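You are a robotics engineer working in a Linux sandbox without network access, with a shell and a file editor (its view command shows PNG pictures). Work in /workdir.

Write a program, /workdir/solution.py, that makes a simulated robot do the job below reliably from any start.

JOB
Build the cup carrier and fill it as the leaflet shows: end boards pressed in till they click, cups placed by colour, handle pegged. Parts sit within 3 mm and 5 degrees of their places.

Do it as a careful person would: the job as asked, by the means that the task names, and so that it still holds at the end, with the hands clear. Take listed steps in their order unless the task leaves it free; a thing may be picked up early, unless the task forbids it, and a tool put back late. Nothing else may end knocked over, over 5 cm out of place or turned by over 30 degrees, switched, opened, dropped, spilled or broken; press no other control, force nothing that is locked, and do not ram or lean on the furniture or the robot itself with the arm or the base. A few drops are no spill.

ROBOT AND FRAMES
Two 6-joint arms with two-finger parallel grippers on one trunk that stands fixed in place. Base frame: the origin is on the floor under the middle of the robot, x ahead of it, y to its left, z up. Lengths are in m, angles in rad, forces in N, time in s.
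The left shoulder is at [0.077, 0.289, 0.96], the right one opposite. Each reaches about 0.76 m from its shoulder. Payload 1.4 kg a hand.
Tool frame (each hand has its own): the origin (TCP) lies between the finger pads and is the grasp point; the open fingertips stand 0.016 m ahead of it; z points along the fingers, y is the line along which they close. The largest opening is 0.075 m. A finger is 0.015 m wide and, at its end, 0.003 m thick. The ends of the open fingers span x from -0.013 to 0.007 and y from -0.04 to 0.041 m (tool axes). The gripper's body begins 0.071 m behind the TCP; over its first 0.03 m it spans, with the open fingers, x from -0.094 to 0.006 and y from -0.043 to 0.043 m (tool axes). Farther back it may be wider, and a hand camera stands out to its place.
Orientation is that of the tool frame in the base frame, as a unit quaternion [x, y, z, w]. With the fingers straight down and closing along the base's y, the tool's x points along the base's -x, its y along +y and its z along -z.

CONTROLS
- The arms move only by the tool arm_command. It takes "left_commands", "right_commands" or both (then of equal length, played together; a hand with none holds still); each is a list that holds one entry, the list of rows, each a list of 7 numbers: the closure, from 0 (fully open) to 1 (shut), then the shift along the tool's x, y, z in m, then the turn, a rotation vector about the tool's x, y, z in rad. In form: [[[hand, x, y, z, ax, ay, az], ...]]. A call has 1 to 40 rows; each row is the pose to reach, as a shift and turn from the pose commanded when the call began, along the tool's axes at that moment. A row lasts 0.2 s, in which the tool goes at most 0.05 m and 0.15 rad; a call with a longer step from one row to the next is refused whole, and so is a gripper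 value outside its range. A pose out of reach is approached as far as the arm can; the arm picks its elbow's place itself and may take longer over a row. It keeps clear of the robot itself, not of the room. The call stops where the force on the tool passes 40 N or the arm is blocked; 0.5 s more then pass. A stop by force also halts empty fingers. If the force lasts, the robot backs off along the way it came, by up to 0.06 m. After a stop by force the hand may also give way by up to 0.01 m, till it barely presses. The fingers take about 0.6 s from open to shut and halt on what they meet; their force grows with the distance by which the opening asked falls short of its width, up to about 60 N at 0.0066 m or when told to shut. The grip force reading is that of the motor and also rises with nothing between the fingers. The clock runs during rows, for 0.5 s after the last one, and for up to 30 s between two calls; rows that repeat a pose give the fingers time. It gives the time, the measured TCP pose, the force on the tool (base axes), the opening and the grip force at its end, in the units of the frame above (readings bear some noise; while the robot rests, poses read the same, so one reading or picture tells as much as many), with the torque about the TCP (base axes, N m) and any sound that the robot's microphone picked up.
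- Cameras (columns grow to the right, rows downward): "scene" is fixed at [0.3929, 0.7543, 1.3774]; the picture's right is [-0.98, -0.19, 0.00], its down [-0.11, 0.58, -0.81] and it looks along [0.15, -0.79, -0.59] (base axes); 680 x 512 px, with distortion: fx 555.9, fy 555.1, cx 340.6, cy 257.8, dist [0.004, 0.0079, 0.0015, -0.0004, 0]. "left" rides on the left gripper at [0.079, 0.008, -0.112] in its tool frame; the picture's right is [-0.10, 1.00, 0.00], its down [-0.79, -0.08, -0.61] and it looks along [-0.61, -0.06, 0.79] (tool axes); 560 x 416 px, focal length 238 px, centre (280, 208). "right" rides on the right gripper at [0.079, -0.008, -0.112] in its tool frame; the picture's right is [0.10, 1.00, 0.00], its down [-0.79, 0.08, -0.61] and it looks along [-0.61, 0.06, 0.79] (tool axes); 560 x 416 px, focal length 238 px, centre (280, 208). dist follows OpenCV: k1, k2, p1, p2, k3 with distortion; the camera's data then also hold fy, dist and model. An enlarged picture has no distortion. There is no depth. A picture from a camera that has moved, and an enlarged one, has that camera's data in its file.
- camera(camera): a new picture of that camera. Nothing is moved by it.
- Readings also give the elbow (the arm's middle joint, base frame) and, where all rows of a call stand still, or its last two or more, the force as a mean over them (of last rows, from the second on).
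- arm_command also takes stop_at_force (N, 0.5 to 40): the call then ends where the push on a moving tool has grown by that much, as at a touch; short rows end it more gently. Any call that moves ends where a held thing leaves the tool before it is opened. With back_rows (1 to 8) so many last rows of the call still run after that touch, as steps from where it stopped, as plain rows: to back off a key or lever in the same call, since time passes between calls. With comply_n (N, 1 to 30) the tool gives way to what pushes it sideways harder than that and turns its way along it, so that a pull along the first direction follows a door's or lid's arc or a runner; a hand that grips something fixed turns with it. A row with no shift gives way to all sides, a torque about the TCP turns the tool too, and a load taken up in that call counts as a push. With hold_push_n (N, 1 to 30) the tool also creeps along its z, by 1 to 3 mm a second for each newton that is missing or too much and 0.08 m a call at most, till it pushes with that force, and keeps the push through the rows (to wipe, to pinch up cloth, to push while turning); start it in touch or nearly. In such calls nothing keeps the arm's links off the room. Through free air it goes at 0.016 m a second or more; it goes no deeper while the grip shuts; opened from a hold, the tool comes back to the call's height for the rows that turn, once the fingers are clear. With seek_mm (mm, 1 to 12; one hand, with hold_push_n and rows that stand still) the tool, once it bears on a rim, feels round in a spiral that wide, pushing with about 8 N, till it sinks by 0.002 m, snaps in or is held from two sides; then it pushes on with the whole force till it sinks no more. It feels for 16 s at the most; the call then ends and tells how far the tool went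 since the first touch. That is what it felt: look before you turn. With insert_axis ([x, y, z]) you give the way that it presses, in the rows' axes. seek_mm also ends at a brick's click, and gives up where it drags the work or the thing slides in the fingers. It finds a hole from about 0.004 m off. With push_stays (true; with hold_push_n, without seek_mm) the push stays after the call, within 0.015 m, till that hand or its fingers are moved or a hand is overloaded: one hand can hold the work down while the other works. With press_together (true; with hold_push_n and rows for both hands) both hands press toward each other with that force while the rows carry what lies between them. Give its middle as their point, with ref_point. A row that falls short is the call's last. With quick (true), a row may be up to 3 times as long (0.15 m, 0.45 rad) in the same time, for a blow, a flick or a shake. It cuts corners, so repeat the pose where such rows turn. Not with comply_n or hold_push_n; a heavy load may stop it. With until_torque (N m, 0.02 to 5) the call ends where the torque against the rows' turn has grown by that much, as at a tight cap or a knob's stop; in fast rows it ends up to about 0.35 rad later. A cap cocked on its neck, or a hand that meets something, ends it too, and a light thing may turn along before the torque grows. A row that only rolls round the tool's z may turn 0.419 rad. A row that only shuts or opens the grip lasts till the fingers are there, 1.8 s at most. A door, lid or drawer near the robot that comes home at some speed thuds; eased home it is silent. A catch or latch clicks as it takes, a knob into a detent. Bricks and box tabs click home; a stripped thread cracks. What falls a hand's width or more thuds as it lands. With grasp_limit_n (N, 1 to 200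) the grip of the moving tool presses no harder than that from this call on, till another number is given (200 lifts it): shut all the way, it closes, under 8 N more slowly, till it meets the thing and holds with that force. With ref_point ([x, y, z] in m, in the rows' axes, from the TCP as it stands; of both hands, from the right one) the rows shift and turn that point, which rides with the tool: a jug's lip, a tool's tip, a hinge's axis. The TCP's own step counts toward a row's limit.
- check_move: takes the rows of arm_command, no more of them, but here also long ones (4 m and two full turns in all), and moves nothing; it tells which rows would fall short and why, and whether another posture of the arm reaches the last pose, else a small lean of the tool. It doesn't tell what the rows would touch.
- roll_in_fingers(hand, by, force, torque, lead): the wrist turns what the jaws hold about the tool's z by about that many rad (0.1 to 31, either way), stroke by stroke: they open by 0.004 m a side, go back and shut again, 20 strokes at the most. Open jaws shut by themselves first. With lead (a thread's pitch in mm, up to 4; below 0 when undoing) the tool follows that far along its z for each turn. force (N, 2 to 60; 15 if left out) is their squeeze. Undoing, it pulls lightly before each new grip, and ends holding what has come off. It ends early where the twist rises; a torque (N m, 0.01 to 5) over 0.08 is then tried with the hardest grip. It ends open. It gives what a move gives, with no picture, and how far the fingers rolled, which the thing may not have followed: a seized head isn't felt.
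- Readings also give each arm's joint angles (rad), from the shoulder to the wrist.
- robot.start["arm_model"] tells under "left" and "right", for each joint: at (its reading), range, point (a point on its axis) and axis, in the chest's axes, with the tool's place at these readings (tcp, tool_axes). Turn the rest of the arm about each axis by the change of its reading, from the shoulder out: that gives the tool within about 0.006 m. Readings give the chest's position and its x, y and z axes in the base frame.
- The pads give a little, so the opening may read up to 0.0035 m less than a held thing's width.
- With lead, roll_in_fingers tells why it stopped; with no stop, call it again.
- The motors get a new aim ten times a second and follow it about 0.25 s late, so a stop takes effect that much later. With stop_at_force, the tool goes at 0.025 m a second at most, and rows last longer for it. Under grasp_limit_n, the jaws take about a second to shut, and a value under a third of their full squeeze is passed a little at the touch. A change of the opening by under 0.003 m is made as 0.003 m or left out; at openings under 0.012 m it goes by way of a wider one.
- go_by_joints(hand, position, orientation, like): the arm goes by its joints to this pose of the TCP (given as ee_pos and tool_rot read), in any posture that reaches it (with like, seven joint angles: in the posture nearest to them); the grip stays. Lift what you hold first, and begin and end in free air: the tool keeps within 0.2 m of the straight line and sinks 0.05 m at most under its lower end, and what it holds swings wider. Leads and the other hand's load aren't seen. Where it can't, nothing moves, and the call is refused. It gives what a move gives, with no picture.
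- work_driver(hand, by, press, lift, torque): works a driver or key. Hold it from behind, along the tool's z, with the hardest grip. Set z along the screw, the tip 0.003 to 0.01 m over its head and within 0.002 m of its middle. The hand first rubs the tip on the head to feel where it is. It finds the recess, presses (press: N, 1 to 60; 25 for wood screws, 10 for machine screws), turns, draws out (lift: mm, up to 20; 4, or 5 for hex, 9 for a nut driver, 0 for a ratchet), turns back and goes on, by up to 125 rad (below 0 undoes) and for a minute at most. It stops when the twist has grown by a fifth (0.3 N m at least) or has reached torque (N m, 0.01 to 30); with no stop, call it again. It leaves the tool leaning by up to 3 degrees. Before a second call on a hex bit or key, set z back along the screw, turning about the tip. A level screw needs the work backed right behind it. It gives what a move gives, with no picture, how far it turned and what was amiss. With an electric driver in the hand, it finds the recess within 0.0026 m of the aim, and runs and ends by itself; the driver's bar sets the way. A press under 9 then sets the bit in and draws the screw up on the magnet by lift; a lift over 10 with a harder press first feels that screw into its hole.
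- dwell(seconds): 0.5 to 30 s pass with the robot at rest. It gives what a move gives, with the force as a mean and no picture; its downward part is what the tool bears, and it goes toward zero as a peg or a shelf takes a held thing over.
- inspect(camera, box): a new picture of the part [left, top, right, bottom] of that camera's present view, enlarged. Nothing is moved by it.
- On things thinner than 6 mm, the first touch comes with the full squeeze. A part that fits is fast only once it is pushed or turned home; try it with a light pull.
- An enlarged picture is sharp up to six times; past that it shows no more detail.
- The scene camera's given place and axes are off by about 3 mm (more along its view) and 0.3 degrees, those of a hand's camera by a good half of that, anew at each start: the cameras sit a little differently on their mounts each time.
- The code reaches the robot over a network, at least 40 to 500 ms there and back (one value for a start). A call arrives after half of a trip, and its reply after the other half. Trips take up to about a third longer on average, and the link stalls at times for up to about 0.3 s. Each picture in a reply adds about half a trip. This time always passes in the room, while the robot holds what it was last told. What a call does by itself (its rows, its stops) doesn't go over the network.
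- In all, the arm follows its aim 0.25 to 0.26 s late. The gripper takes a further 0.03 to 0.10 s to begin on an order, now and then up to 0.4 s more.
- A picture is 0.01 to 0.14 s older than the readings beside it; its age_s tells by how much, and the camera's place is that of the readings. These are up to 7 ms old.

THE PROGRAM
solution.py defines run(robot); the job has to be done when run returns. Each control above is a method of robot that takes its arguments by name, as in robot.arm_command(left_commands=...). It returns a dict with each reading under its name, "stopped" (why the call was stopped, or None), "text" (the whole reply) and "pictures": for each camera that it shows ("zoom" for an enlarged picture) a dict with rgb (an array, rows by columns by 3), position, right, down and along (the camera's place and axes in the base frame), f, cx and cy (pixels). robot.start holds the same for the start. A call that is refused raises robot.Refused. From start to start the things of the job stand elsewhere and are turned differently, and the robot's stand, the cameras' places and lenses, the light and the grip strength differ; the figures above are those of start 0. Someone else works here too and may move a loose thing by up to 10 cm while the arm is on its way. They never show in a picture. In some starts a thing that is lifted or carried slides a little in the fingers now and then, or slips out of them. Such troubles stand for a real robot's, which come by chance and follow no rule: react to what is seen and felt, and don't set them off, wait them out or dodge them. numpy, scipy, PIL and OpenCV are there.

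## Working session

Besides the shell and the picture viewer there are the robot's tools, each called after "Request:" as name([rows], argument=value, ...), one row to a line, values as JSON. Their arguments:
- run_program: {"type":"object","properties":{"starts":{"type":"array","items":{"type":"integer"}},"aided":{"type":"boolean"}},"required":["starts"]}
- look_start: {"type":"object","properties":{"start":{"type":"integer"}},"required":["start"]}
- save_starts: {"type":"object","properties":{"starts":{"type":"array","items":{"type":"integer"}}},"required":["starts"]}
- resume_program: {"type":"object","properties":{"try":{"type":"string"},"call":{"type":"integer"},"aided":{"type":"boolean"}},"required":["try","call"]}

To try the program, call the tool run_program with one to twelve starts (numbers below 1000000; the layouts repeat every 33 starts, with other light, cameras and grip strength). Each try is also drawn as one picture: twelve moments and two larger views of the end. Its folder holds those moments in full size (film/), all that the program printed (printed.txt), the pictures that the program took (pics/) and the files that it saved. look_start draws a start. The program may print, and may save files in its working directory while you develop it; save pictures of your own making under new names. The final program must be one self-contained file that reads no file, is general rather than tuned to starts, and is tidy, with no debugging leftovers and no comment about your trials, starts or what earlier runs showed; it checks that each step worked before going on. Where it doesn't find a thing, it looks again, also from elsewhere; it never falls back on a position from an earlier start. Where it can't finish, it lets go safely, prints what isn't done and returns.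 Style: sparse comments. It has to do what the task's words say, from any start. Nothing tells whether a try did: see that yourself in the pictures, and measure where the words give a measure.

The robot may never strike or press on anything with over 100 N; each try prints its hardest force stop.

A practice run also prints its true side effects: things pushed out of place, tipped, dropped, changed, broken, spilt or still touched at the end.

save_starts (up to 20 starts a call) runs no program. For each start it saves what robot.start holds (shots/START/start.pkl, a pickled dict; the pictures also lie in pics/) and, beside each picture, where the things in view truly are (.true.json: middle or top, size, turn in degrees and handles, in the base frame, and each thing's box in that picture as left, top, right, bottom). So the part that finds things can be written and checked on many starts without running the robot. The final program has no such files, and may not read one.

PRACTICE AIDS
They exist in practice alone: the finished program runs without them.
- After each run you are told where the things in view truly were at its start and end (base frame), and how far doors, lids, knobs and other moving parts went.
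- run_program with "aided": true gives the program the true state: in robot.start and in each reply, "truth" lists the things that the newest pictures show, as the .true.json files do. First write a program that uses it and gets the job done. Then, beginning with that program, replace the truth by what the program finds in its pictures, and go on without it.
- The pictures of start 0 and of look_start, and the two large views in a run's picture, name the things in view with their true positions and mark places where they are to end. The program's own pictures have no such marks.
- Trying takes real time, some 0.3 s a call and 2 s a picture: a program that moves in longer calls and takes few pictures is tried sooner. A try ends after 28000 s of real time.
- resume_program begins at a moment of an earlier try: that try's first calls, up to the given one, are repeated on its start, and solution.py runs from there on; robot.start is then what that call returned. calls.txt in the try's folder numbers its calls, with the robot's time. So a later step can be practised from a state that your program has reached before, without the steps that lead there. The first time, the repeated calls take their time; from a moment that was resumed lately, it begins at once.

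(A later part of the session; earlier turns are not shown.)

```bash
cd /workdir; ls dev dev/src runs; wc -l dev/src/*
```

```text
dev:
X.pkl
__pycache__
bak
build.py
cal1.pkl
dbg.py
dry33.txt
e1.py
e2.py
e3.py
e4.py
e5.py
ed.py
env.pkl
exp1.py
exp20.py
exp_multi.py
grid.py
k.py
kin0.py
live.py
map0.pkl
map1.pkl
map12.pkl
map14.pkl
map15.pkl
map16.pkl
map21.pkl
map28.pkl
map3.pkl
map5.pkl
mkenv.py
mont.py
mv.py
o0
o1
obs.pkl
off.py
off2.py
rect.py
sf.py
spy.py
src
st0.pkl
st1.pkl
st12.pkl
st14.pkl
st15.pkl
st16.pkl
st21.pkl
st28.pkl
st3.pkl
st5.pkl
sv0.pkl
sv1.pkl
sv12.pkl
sv14.pkl
sv15.pkl
sv16.pkl
sv21.pkl
sv28.pkl
sv3.pkl
sv5.pkl
t1.py
t10.py
t11.py
t12.py
t13.py
t14.py
t15.py
t16.py
t17.py
t18.py
t19.py
t2.py
t20.py
t21.py
t22.py
t23.py
t24.py
t25.py
t26.py
t27.py
t28.py
t29.py
t3.py
t30.py
t31.py
t32.py
t33.py
t34.py
t35.py
t4.py
t40.py
t41.py
t42.py
t43.py
t44.py
t45.py
t46.py
t47.py
t48.py
t49.py
t5.py
t50.py
t6.py
t7.py
t8.py
t9.py
tab.pkl
top.py
v

dev/src:
a_geom.py
b_shapes.py
c_vision.py
d_kin.py
e_find.py
f_hand.py
g_survey.py
h_stock.py
i_space.py
j_grasps.py
k_cell.py
l_handling.py
m_job.py

runs:
002_start1
004_start8
005_start8
006_start0
006_start16
006_start23
007_start8
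008_start1
008_start23
008_start5
009_start1
010_start1
011_start0
011_start1
011_start12
011_start14
011_start15
011_start16
011_start21
011_start28
011_start3
011_start5
012_start1
012_start14
013_start1
013_start14
013_start5
014_start1
015_start1
016_start1
016_start12
016_start14
017_start1
017_start12
017_start14
018_start1
018_start12
018_start14
019_start1
019_start12
019_start14
020_start14
021_start14
022_start0
022_start1
022_start12
022_start15
022_start16
022_start5
023_start0
023_start1
023_start10
023_start12
023_start15
023_start16
023_start2
023_start4
023_start6
023_start7
023_start8
023_start9
   103 dev/src/a_geom.py
   154 dev/src/b_shapes.py
   290 dev/src/c_vision.py
    46 dev/src/d_kin.py
    93 dev/src/e_find.py
   189 dev/src/f_hand.py
    76 dev/src/g_survey.py
    73 dev/src/h_stock.py
    69 dev/src/i_space.py
   175 dev/src/j_grasps.py
   213 dev/src/k_cell.py
   335 dev/src/l_handling.py
   354 dev/src/m_job.py
  2170 total
```

```bash
cd /workdir/dev/src; cat a_geom.py b_shapes.py c_vision.py
```

```text
import itertools
import math
from collections import Counter

import cv2
import numpy as np
from scipy import ndimage
from scipy.optimize import least_squares
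from scipy.spatial import cKDTree
from scipy.spatial.transform import Rotation

MM = 1e-3
DEG = math.pi / 180
TABLE = 0.73
EX, EY, EZ = np.eye(3)
DOWN = np.diag([-1.0, 1.0, -1.0, 1.0])
norm, inv = np.linalg.norm, np.linalg.inv


class Failed(Exception):
    pass


class Upset(Failed):
    """A trouble that another go may mend; `lost` is a thing that has to be looked for first."""

    def __init__(self, text, lost=None):
        super().__init__(text)
        self.lost = lost


class Stopped(Upset):
    pass


# ---------------------------------------------------------------- poses

def first(items):
    return items[0]


def ramp(x, lo, hi):
    return np.clip((x - lo) / (hi - lo), 0, 1)


def unit(v):
    return v / np.maximum(norm(v, axis=-1, keepdims=True), 1e-12)


def wrap(a, period=2 * math.pi):
    return (a + period / 2) % period - period / 2


def pose(p=(0, 0, 0), r=(0, 0, 0)):
    T = np.eye(4)
    T[:3, :3] = r if np.ndim(r) == 2 else cv2.Rodrigues(np.array(r, float))[0]
    T[:3, 3] = p
    return T


def shift(x=0.0, y=0.0, z=0.0):
    return pose((x, y, z))


def turn(x=0.0, y=0.0, z=0.0):
    return pose(r=(x, y, z))


def flat(x, y, yaw, z=TABLE):
    return pose((x, y, z), (0, 0, yaw))


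def hanging(x, y, z, heading=0.0, lean=0.0, sway=0.0):
    """A tool pose with the fingers down; angles in degrees, a lean takes the fingertips toward the heading."""
    return flat(x, y, heading * DEG, z) @ turn(y=-lean * DEG) @ turn(x=sway * DEG) @ DOWN


def twist(T):
    return np.r_[T[:3, 3], Rotation.from_matrix(T[:3, :3]).as_rotvec()]


def untwist(d):
    return pose(d[:3], d[3:])


def apply(T, X):
    return np.asarray(X) @ T[:3, :3].T + T[:3, 3]


def yaw_of(T):
    return math.atan2(T[1, 0], T[0, 0])


def levelled(T):
    return flat(*T[:2, 3], yaw_of(T))


def between(A, B, s):
    return A @ untwist(s * twist(inv(A) @ B))


def spread(xy, z, tilt, yaw):
    return np.array([xy * MM, xy * MM, z * MM, tilt * DEG, tilt * DEG, yaw * DEG])
# ---------------------------------------------------------------- shapes of the parts (drawn in mm)

def trapezoids(loops, normal):
    u = unit(np.cross(normal, np.eye(3)[np.argmin(np.abs(normal))]))
    v = np.cross(normal, u)
    a = np.vstack(loops)
    b = np.vstack([np.roll(loop, -1, 0) for loop in loops])
    ua, ub = a @ u, b @ u
    cuts = np.unique(np.round(ua, 4))
    out = []
    for lo, hi in zip(cuts, cuts[1:]):
        k = (ua - (lo + hi) / 2) * (ub - (lo + hi) / 2) < 0
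        p, q = (a[k] + (b[k] - a[k]) * ((c - ua[k]) / (ub[k] - ua[k]))[:, None] for c in (lo, hi))
        order = np.argsort((p + q) @ v)
        out += [[p[i], q[i], q[j], p[j]] for i, j in zip(order[::2], order[1::2])]
    return out


def band(lower, upper):
    n = len(lower)
    return [[np.array([lower[i], lower[(i + 1) % n], upper[(i + 1) % n], upper[i]])] for i in range(n)]


def tube(rings):
    return [face for lower, upper in zip(rings, rings[1:]) for face in band(lower, upper)]


def solid(rings, holes=(), pockets=()):
    """Faces of a body lofted through rings; holes run right through it, pockets open at its last ring."""
    faces = tube(rings)
    for h in (*holes, *pockets):
        faces += tube([ring[::-1] for ring in h])
    faces.append([rings[0][::-1]] + [h[0] for h in holes])
    faces.append([rings[-1]] + [h[-1][::-1] for h in (*holes, *pockets)])
    return faces + [[h[0]] for h in pockets]


class Shape:
    """A mesh: quads that hide things, and edges with the normals of their two faces."""

    def __init__(self, faces, hue=None, grain=4):
        self.hue = hue
        quads, normals, sides = [], [], {}
        for loops in faces:
            loops = [p[norm(p - np.roll(p, 1, 0), axis=1) > 1e-6] for p in loops]
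            area = np.cross(loops[0], np.roll(loops[0], -1, 0)).sum(0) if len(loops[0]) > 2 else np.zeros(3)
            if norm(area) < 1e-6:
                continue
            n = unit(area)
            simple = len(loops) == 1 and len(loops[0]) <= 4
            parts = [loops[0][[0, 1, 2, -1]]] if simple else trapezoids(loops, n)
            quads += parts
            normals += [n] * len(parts)
            for p in loops:
                keys = [tuple(x) for x in np.round(p, 4)]
                for a, b in zip(keys, keys[1:] + keys[:1]):
                    sides[a, b] = n
        edges = [(a, b, n, sides[b, a]) for (a, b), n in sides.items()
                 if a < b and (b, a) in sides and n @ sides[b, a] < 0.9995]
        self.a, self.b, self.n1, self.n2 = np.array(edges).transpose(1, 0, 2) * [[[MM]], [[MM]], [[1]], [[1]]]
        self.sharp = (self.n1 * self.n2).sum(1) < 0.87
        self.quads, self.normals = np.array(quads) * MM, np.array(normals)
        self.lo, self.hi = self.quads.min((0, 1)), self.quads.max((0, 1))
        self.centre, self.radius = (self.lo + self.hi) / 2, norm(self.hi - self.lo) / 2
        self.corners = np.array(list(itertools.product(*zip(self.lo, self.hi))))
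        dots = np.vstack([scatter(quad, n, grain * MM) for quad, n in zip(self.quads, self.normals)])
        keep = np.unique(np.round(dots[:, :3] / (0.6 * grain * MM)), axis=0, return_index=True)[1]
        self.dots, self.facing = dots[keep, :3], dots[keep, 3:]


def scatter(quad, normal, gap):
    a, b, c, d = quad
    u = np.linspace(0, 1, int(max(norm(b - a), norm(c - d)) / gap) + 2)[:, None, None]
    v = np.linspace(0, 1, int(max(norm(d - a), norm(c - b)) / gap) + 2)[:, None]
    X = ((a + u * (b - a)) * (1 - v) + (d + u * (c - d)) * v).reshape(-1, 3)
    return np.c_[X, np.tile(normal, (len(X), 1))]


def oblong(hx, hy, z, x=0, y=0, cut=0):
    pts = [(hx, cut - hy), (hx, hy - cut), (hx - cut, hy), (cut - hx, hy),
           (-hx, hy - cut), (-hx, cut - hy), (cut - hx, -hy), (hx - cut, -hy)]
    return np.array([(x + a, y + b, z) for a, b in (pts if cut else pts[1::2])], float)


def circle(r, z, x=0, n=32):
    a = np.arange(n) * 2 * math.pi / n
    return np.c_[x + r * np.cos(a), r * np.sin(a), np.full(n, float(z))]


def block(x0, x1, y0, y1, z0, z1):
    return solid([oblong((x1 - x0) / 2, (y1 - y0) / 2, z, (x0 + x1) / 2, (y0 + y1) / 2) for z in (z0, z1)])


def plate(half, thick, holes=()):
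    """An upright board along x from the right half of its outline: rows of (x, z, bevel, up)."""
    half = np.array([(*p, 0, 0)[:4] for p in half], float)
    x, z, bevel, up = np.vstack([half, half[::-1] * [-1, 1, 1, 1]]).T
    face = z - bevel * up
    rings = [np.c_[x, y + 0 * x, h] for y, h in
             ((thick / 2, face), (thick / 2 - bevel, z), (bevel - thick / 2, z), (-thick / 2, face))]
    return solid(rings, holes)


def notch(x, width, mouth, root, cut, bevel=0):
    up = 1 if mouth > root else -1
    h = up * width / 2
    pts = [(x + h + up * cut, mouth, bevel, up), (x + h, mouth - up * cut), (x + h, root),
           (x - h, root), (x - h, mouth - up * cut), (x - h - up * cut, mouth, bevel, up)]
    return [p for p in pts if p[0] > 0]


def window(hx, hz, z, y):
    return oblong(hx, hz, 0, 0, z)[:, [0, 2, 1]] + [0, y, 0]


def pocket(hx, hy, x, y, cut):
    return [oblong(hx, hy, 6, x, y), oblong(hx, hy, 14 - cut, x, y), oblong(hx + cut, hy + cut, 14, x, y)]


PITCH = 62
HOLE_Z = 122
PEG_X = 107
END_EDGE = [(74, 50), (40, 66), (18.5, 100), (18.5, 131), (11.5, 138)]
CUP_WALL = [(18.6, 0), (21.7, 8), (23.5, 36), (24.4, 72), (21.3, 72), (0.1, 8)]

BASE = Shape(solid([oblong(116, 77, z, cut=5) for z in (0, 14)], pockets=(
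    [pocket(107.5, 3.4, 0, y, 1) for y in (-PITCH, 0, PITCH)]
    + [pocket(4.3, 10.3, x, y, 1) for x in (-93, 93) for y in (-31, 31)])), 'wood')
LONG = Shape(plate([(106, 0, 1, -1), (107, 1), (107, 50, 1, 1)] + notch(93, 9, 50, 29, 2, 1)
                   + notch(31, 9, 50, 29, 2, 1), 6), 'wood')
CROSS = Shape(plate(notch(0, 7.2, 0, 21, 2) + notch(PITCH, 7.2, 0, 21, 2) + [(74, 0), (74, 42)], 8), 'wood')
END = Shape(plate(notch(0, 7.2, 8, 29, 2) + [(21, 8), (21, 1.5), (22.5, 0), (39.5, 0), (41, 1.5), (41, 8)]
                  + notch(PITCH, 7.2, 8, 29, 2) + [(74, 8)] + END_EDGE, 8,
                  [[window(7.5 + c, 8.6 + c, HOLE_Z, y) for c, y in ((1.2, 4), (0, 2.8), (0, -2.8), (1.2, -4))]]),
            'wood')
BAR = Shape(solid([oblong(122, 7, z, cut=2.5) for z in (-8, 8)],
                  [[circle(r, z, x, 16) for r, z in ((3.3, -8), (3.3, 7.5), (3.8, 8))] for x in (-PEG_X, PEG_X)]), 'wood')
PEG = Shape(solid([circle(r, z, n=24) for r, z in
                   ((1.8, -24), (3, -21.5), (3, 0), (6.8, 0), (6.8, 22.5), (4.9, 25))]), 'red')
CUPS = {hue: Shape(solid([circle(r, z) for r, z in CUP_WALL]), hue) for hue in ('blue', 'white', 'green')}
RACK = Shape(block(-56, 56, -125, 125, 0, 20), 'dark')
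LEAFLET = Shape(solid([oblong(2, 210, 0, 2), oblong(2, 210, 265, 142)]), 'white', 8)
STAND = Shape(solid([oblong(50, 22, z) for z in (0, 30)],
                    [[circle(3.5, z, x, 12) for z in (0, 30)] for x in (-25, 25)]), 'wood')

# The finger, in tool axes: (height over the TCP, its back edge in x, its thickness).
FINGER_CUTS = [(-16, -5, 3), (0, -19, 6), (10, -29, 8), (30, -60, 16), (45, -96, 23), (62, -96, 25)]
FINGERS = [Shape(solid([oblong((6.5 - x) / 2, t / 2, -h, (6.5 + x) / 2, side * t / 2)
                        for h, x, t in FINGER_CUTS[::-1]])) for side in (-1, 1)]
PALM = Shape(block(-96, 7, -44, 44, -90, -62) + solid([circle(32, z, -44, 8) for z in (-200, -90)]), grain=9)
BOOM = Shape(block(-15, 70, -14, 14, -128, -115) + block(66, 102, -26, 26, -140, -106), grain=9)
LIMBS = [Shape(block(-45, 45, -45, 45, -40, 300), grain=25), Shape(block(-40, 285, -40, 40, -20, 95), grain=25),
         Shape(block(-35, 35, -40, 40, -105, 35), grain=20)]
TRUNK = Shape(block(-100, 70, -70, 70, 600, 860) + block(-100, 110, -240, 240, 860, 1150), grain=20)
# ---------------------------------------------------------------- fitting the shapes to pictures

class Node:
    """A frame that rides on its parent; it may carry a shape, and `play` is how far it may be from where it was."""

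    def __init__(self, name, shape=None, T=None, parent=None, play=None):
        self.name, self.shape, self.parent, self.play = name, shape, parent, play
        self.T = np.eye(4) if T is None else T
        self.seat, self.share = None, 1.0

    def world(self):
        return self.T if self.parent is None else self.parent.world() @ self.T

    def chain(self):
        return [self] + ([] if self.parent is None else self.parent.chain())

    def attach(self, parent):
        T = self.world()
        self.parent, self.T = parent, T if parent is None else inv(parent.world()) @ T

    def dots(self):
        return apply(self.world(), self.shape.dots)

    def middle(self):
        return apply(self.world(), self.shape.centre)


def corners(node, T=None):
    return apply(node.world() if T is None else T, node.shape.corners)


def settle(poses):
    for node, T in poses.items():
        node.T = T


def camera_pose(picture):
    u, _, vt = np.linalg.svd(np.c_[picture['right'], picture['down'], picture['along']])
    return pose(picture['position'], u @ vt)


def sample(image, uv):
    flat_uv = np.asarray(uv, np.float32).reshape(-1, 2)
    n = len(flat_uv)
    grid = np.zeros((n // 1024 + 1, 1024, 2), np.float32)
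    grid.reshape(-1, 2)[:n] = flat_uv
    out = cv2.remap(image, grid, None, cv2.INTER_LINEAR, borderMode=cv2.BORDER_REPLICATE)
    return out.reshape(-1, *image.shape[2:])[:n].reshape(np.shape(uv)[:-1] + image.shape[2:])


def hue_score(tone, hue):
    """How well tones (log colours, less that of the cloth) agree with a hue."""
    a, b, light = tone[..., 0] - tone[..., 1], tone[..., 1] - tone[..., 2], tone.mean(-1)
    if hue == 'wood':
        return ramp(a + b, 0.35, 0.58) * ramp(b - 0.35 * a, -0.05, 0.05) * ramp(a, 0, 0.1)
    if hue == 'red':
        return ramp(a - 2 * b, 0.1, 0.35) * ramp(a, 0.2, 0.4)
    if hue == 'green':
        return ramp(b - a, 0.15, 0.3) * ramp(a, 0.1, 0)
    if hue == 'blue':
        return np.maximum(ramp(-a - b, 0.15, 0.35), ramp(-b, 0.02, 0.14) * ramp(light, -0.4, -0.8))
    if hue == 'white':
        return ramp(np.hypot(a - 0.17, b - 0.2), 0.2, 0.12) * ramp(light, -0.7, -0.4)
    if hue == 'dark':
        return ramp(light, -0.1, -0.4)
    return ramp(np.hypot(a, b), 0.14, 0.07)


class View:
    """A hand's picture, taken from the frame `eye` past the nodes in `body`."""

    def __init__(self, picture, eye, body=(), cloth=None):
        self.eye, self.body = eye, list(body)
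        self.f = float(picture['f'])
        self.c = np.array([picture['cx'], picture['cy']], float) - PIXEL_MIDDLE
        self.rgb = np.ascontiguousarray(picture['rgb'])
        self.size = np.array(self.rgb.shape[1::-1])
        self.cloth = self.commonest_tone() if cloth is None else cloth
        self.tones, self.zoom = {}, 1.0

    def commonest_tone(self):
        spots = np.mgrid[0.3:0.7:0.005, -0.45:0.45:0.005, TABLE:TABLE + 1].reshape(3, -1).T
        tone = np.log(sample(cv2.blur(self.rgb, (5, 5)), self.project(spots[self.sees(spots, [])])) + 14.0)
        chroma = np.diff(tone)
        near = norm(chroma[::20, None] - chroma, axis=2) < 0.04
        return np.median(tone[near[near.sum(1).argmax()]], 0).astype(np.float32)

    def tone(self, blur):
        if blur not in self.tones:
            self.tones[blur] = np.log(cv2.GaussianBlur(self.rgb.astype(np.float32), (0, 0), blur) + 14) - self.cloth
        return self.tones[blur]

    def freeze(self):
        """Cuts the view loose from its hand, which may then move on."""
        self.eye = Node('eye', T=self.eye.world())
        self.body = [Node(n.name, n.shape, inv(self.eye.T) @ n.world(), self.eye) for n in self.body]
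        return self

    def cover(self, nodes):
        """The pixels that the nodes or the robot take up."""
        mask = np.zeros(self.rgb.shape[:2], np.uint8)
        for node in [*nodes, *self.body]:
            P = apply(inv(self.eye.world()) @ node.world(), node.shape.quads)
            for quad in np.round(self.pixels(P[P[..., 2].min(1) > 0.01])).astype(np.int32):
                cv2.fillConvexPoly(mask, quad, 1)
        return cv2.dilate(mask, np.ones((5, 5), np.uint8))

    def pixels(self, P):
        return self.f * P[..., :2] / np.maximum(P[..., 2:], 1e-3) + self.c

    def project(self, X):
        return self.pixels(apply(inv(self.eye.world()), X))

    def inside(self, uv, margin=2):
        return ((uv >= margin) & (uv <= self.size - 1 - margin)).all(-1)

    def rays(self, uv):
        uv = np.asarray(uv, float)
        return np.concatenate([(uv - self.c) / self.f, np.ones(uv.shape[:-1] + (1,))], -1)

    def on_level(self, uv, z):
        T = self.eye.world()
        d = self.rays(uv) @ T[:3, :3].T
        return T[:3, 3] + d * ((z - T[2, 3]) / d[..., 2:])

    def sees(self, X, hiders, slack=0.4 * MM):
        from_world = inv(self.eye.world())
        P = apply(from_world, X)
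        seen = (P[:, 2] > 0.02) & self.inside(self.pixels(P))
        reach = 1 - slack / norm(P, axis=1)
        for node in [*self.body, *hiders]:
            pick = np.flatnonzero(seen)
            if not len(pick):
                break
            s, T = node.shape, from_world @ node.world()
            origin, d = inv(T)[:3, 3], P[pick] @ T[:3, :3] + 1e-12
            t0, t1 = (s.lo - origin) / d, (s.hi - origin) / d
            enter, leave = np.minimum(t0, t1).max(1), np.maximum(t0, t1).min(1)
            near = (enter <= leave) & (leave > 0) & (enter < reach[pick])
            if not near.any():
                continue
            pick, d = pick[near], d[near]
            depth = ((s.quads[:, 0] - origin) * s.normals).sum(1)
            front = depth < -1e-7
            V = s.quads[front] - origin
            walls = np.cross(V, np.roll(V, -1, 1)).transpose(1, 2, 0)
            i, j = np.nonzero(np.logical_and.reduce([d @ wall <= 1e-14 for wall in walls]))
            t = depth[front][j] / np.minimum((d[i] * s.normals[front][j]).sum(1), -1e-12)
            seen[pick[i[t < reach[pick[i]]]]] = False
        return seen

    def shows(self, node, hiders):
        """The area, in pixels, over which the node should show, and the part of it that has its hue."""
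        T, s = node.world(), node.shape
        step = len(s.dots) // 400 + 1
        X = apply(T, s.dots[::step] + 0.5 * MM * s.facing[::step])
        sight = self.eye.world()[:3, 3] - X
        area = (sight * (s.facing[::step] @ T[:3, :3].T)).sum(1) / norm(sight, axis=1) ** 3
        area = np.maximum(area, 0) * self.sees(X, hiders) * step * (3.5 * MM * self.f) ** 2
        return area.sum(), area @ hue_score(sample(self.tone(0.7), self.project(X)), s.hue)


PIXEL_MIDDLE = 0.5


class Outline:
    """Points on the edges of a node that a view can see, and the picture's edges near each of them."""

    def __init__(self, view, node, hiders, gap):
        self.view, self.node = view, node
        s, T = node.shape, inv(view.eye.world()) @ node.world()
        sight = unit(inv(T)[:3, 3] - (s.a + s.b) / 2)
        f1, f2 = (s.n1 * sight).sum(1), (s.n2 * sight).sum(1)
        rim = (f1 > 0) != (f2 > 0)
        A, B = apply(T, s.a), apply(T, s.b)
        k = np.flatnonzero((rim | (s.sharp & (f1 > 0))) & (np.maximum(A[:, 2], B[:, 2]) > 0.03))
        length = norm(np.cross(s.b[k] - s.a[k], sight[k]), axis=1) * view.f / np.maximum((A + B)[k, 2] / 2, 0.08)
        count = np.clip(np.round(length / gap), 1, 150).astype(int)
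        e = np.repeat(k, count)
        along = (np.arange(len(e)) - np.repeat(np.cumsum(count) - count, count) + 0.5) / np.repeat(count, count)
        span = np.repeat(length / count, count)
        X = s.a[e] + (s.b - s.a)[e] * along[:, None]
        ok = span > (0.3 if s is PEG else 1.2)
        ok[ok] = view.sees(apply(node.world(), X[ok]), hiders)
        e = e[ok]
        self.X, self.span, self.rim = X[ok], np.minimum(span[ok], gap), rim[e]
        self.tangent, self.out = unit(s.b - s.a)[e], unit(s.n1 + s.n2)[e]
        self.weight = self.span / gap
        self.edge = e

    def locate(self):
        T = inv(self.view.eye.world()) @ self.node.world()
        self.P = apply(T, self.X)
        return self.view.pixels(self.P)

    def aim(self):
        self.uv = self.locate()
        R = (inv(self.view.eye.world()) @ self.node.world())[:3, :3]
        self.along = unit(self.view.pixels(self.P + 1e-4 * self.tangent @ R.T) - self.uv)
        self.normal = self.along[:, ::-1] * [1, -1]
        outward = self.view.pixels(self.P + 1e-4 * self.out @ R.T) - self.uv
        self.normal *= np.where((self.normal * outward).sum(1) < 0, -1, 1)[:, None]

    def profile(self, reach, blur):
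        """Strength of the picture's edges along each point's normal."""
        self.aim()
        step = max(0.5, blur * 0.6)
        pad = int(round((1.2 + blur) / step))
        offsets = np.arange(-int(reach / step) - pad, int(reach / step) + pad + 1) * step
        side = np.linspace(-0.4, 0.4, 5)[:, None, None] * self.span[:, None] * self.along
        grid = (self.uv + side)[:, :, None] + offsets[:, None] * self.normal[:, None]
        tone = sample(self.view.tone(blur), grid).mean(0)
        slope = (tone[:, pad + 1:tone.shape[1] - pad + 1] - tone[:, pad - 1:-pad - 1]) * (0.6 + blur) / step
        grey = slope.mean(2)
        strength = np.sqrt(grey ** 2 + 1.5 * ((slope - grey[..., None]) ** 2).sum(2))
        own = hue_score(tone, self.node.shape.hue)
        inner, outer = own[:, :-2 * pad], own[:, 2 * pad:]
        fits = np.where(self.rim[:, None], inner, np.maximum(inner, outer))
        return offsets[pad:-pad], strength, 0.1 + 0.9 * fits

    def search(self, reach, blur):
        offsets, g, fits = self.profile(reach, blur)
        left, mid, right = g[:, :-2], g[:, 1:-1], g[:, 2:]
        worth = np.where((mid > left) & (mid >= right), ramp(mid, 0.015, 0.3) ** 0.7 * fits[:, 1:-1], 0)
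        where = offsets[1:-1] + (offsets[1] - offsets[0]) * np.clip(
            (right - left) / np.maximum(2 * (2 * mid - left - right), 1e-9), -0.5, 0.5)
        top = np.argsort(-worth, 1)[:, :5]
        self.found, self.worth = np.take_along_axis(where, top, 1), np.take_along_axis(worth, top, 1)

    def match(self, width):
        miss = self.found - ((self.locate() - self.uv) * self.normal).sum(1)[:, None]
        w = self.worth * np.exp(-0.5 * (miss / width) ** 2)
        total = w.sum(1)
        return (w * miss).sum(1) / (total + 1e-9), total / (total + 0.12)

    def jacobian(self, free):
        eye, P = self.view.eye.world(), self.P
        grad = np.c_[self.normal, -(self.normal * P[:, :2]).sum(1) / P[:, 2]] * (self.view.f / P[:, 2:]) @ eye[:3, :3].T
        X = apply(eye, P)
        J = np.zeros((len(P), 6 * len(free)))
        for i, node in enumerate(free):
            sign = (node in self.node.chain()) - (node in self.view.eye.chain())
            if sign:
                T = node.world()
                J[:, 6 * i:6 * i + 6] = sign * np.c_[grad @ T[:3, :3], np.cross(X - T[:3, 3], grad) @ T[:3, :3]]
        return J


COARSE = [(14, 2.0, 6, 3), (7, 1.2, 3, 1.5), (4, 0.7, 1.5, 0.7), (3, 0.7, 0.8, 0.6)]
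FINE, WIDE = COARSE[1:], [(26, 3.2, 11, 5)] + COARSE


class Fit:
    """Moves the nodes in `free` (node: spread of its prior) till the edges of `nodes` lie on those in the views."""

    def __init__(self, views, nodes, hiders, free, stages=COARSE, priors=None, gap=9):
        order = list(free)
        priors = {**{n: n.T if n.seat is None else n.seat for n in order}, **(priors or {})}
        stiff = np.concatenate([np.maximum(free[n], 1e-6) ** -2.0 for n in order] or [np.zeros(0)])
        H = np.diag(stiff)
        for k, (reach, blur, wide, narrow) in enumerate(stages):
            if k in (0, len(stages) - 2):
                lines = [Outline(v, n, hiders, gap) for v in views for n in nodes]
                lines = [o for o in lines if len(o.X)]
            scales = [o.view.zoom ** (0.3 + 0.23 * (len(stages) - 1 - k)) for o in lines]
            for o, scale in zip(lines, scales):
                o.search(reach * scale, blur * scale)
            J = np.vstack([o.jacobian(order) for o in lines] or [np.zeros((0, len(stiff)))])
            for width in np.geomspace(wide, narrow, 6) if lines and order else ():
                miss, w = np.hstack([np.array(o.match(width * s)) * [o.weight ** 0, o.weight / (1 + width * s) ** 2]
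                                     for o, s in zip(lines, scales)])
                off = np.concatenate([twist(inv(priors[n]) @ n.T) for n in order])
                H = J.T @ (J * w[:, None]) + np.diag(stiff)
                step = 1.3 * np.linalg.solve(H, J.T @ (w * miss) - stiff * off)
                for i, n in enumerate(order):
                    n.T = n.T @ untwist(step[6 * i:6 * i + 6])
        self.lines, self.order, self.covariance = lines, order, np.linalg.inv(H)
        self.cost = sum(((twist(inv(priors[n]) @ n.T) / np.maximum(free[n], 1e-6)) ** 2).sum() for n in order)
        for o in lines:
            o.hold = o.match(0.8 * o.view.zoom ** 0.5)[1]

    def support(self, nodes, view=None):
        """The share of the nodes' edge points that the pictures bear out, and their number."""
        lines = [o for o in self.lines if o.node in nodes and view in (None, o.view)]
        count = sum(o.weight.sum() for o in lines)
        return sum((o.hold * o.weight).sum() for o in lines) / max(count, 1e-6), count

    def doubt(self, node):
        i = 6 * self.order.index(node)
        return np.sqrt(np.diag(self.covariance)[i:i + 6])
```

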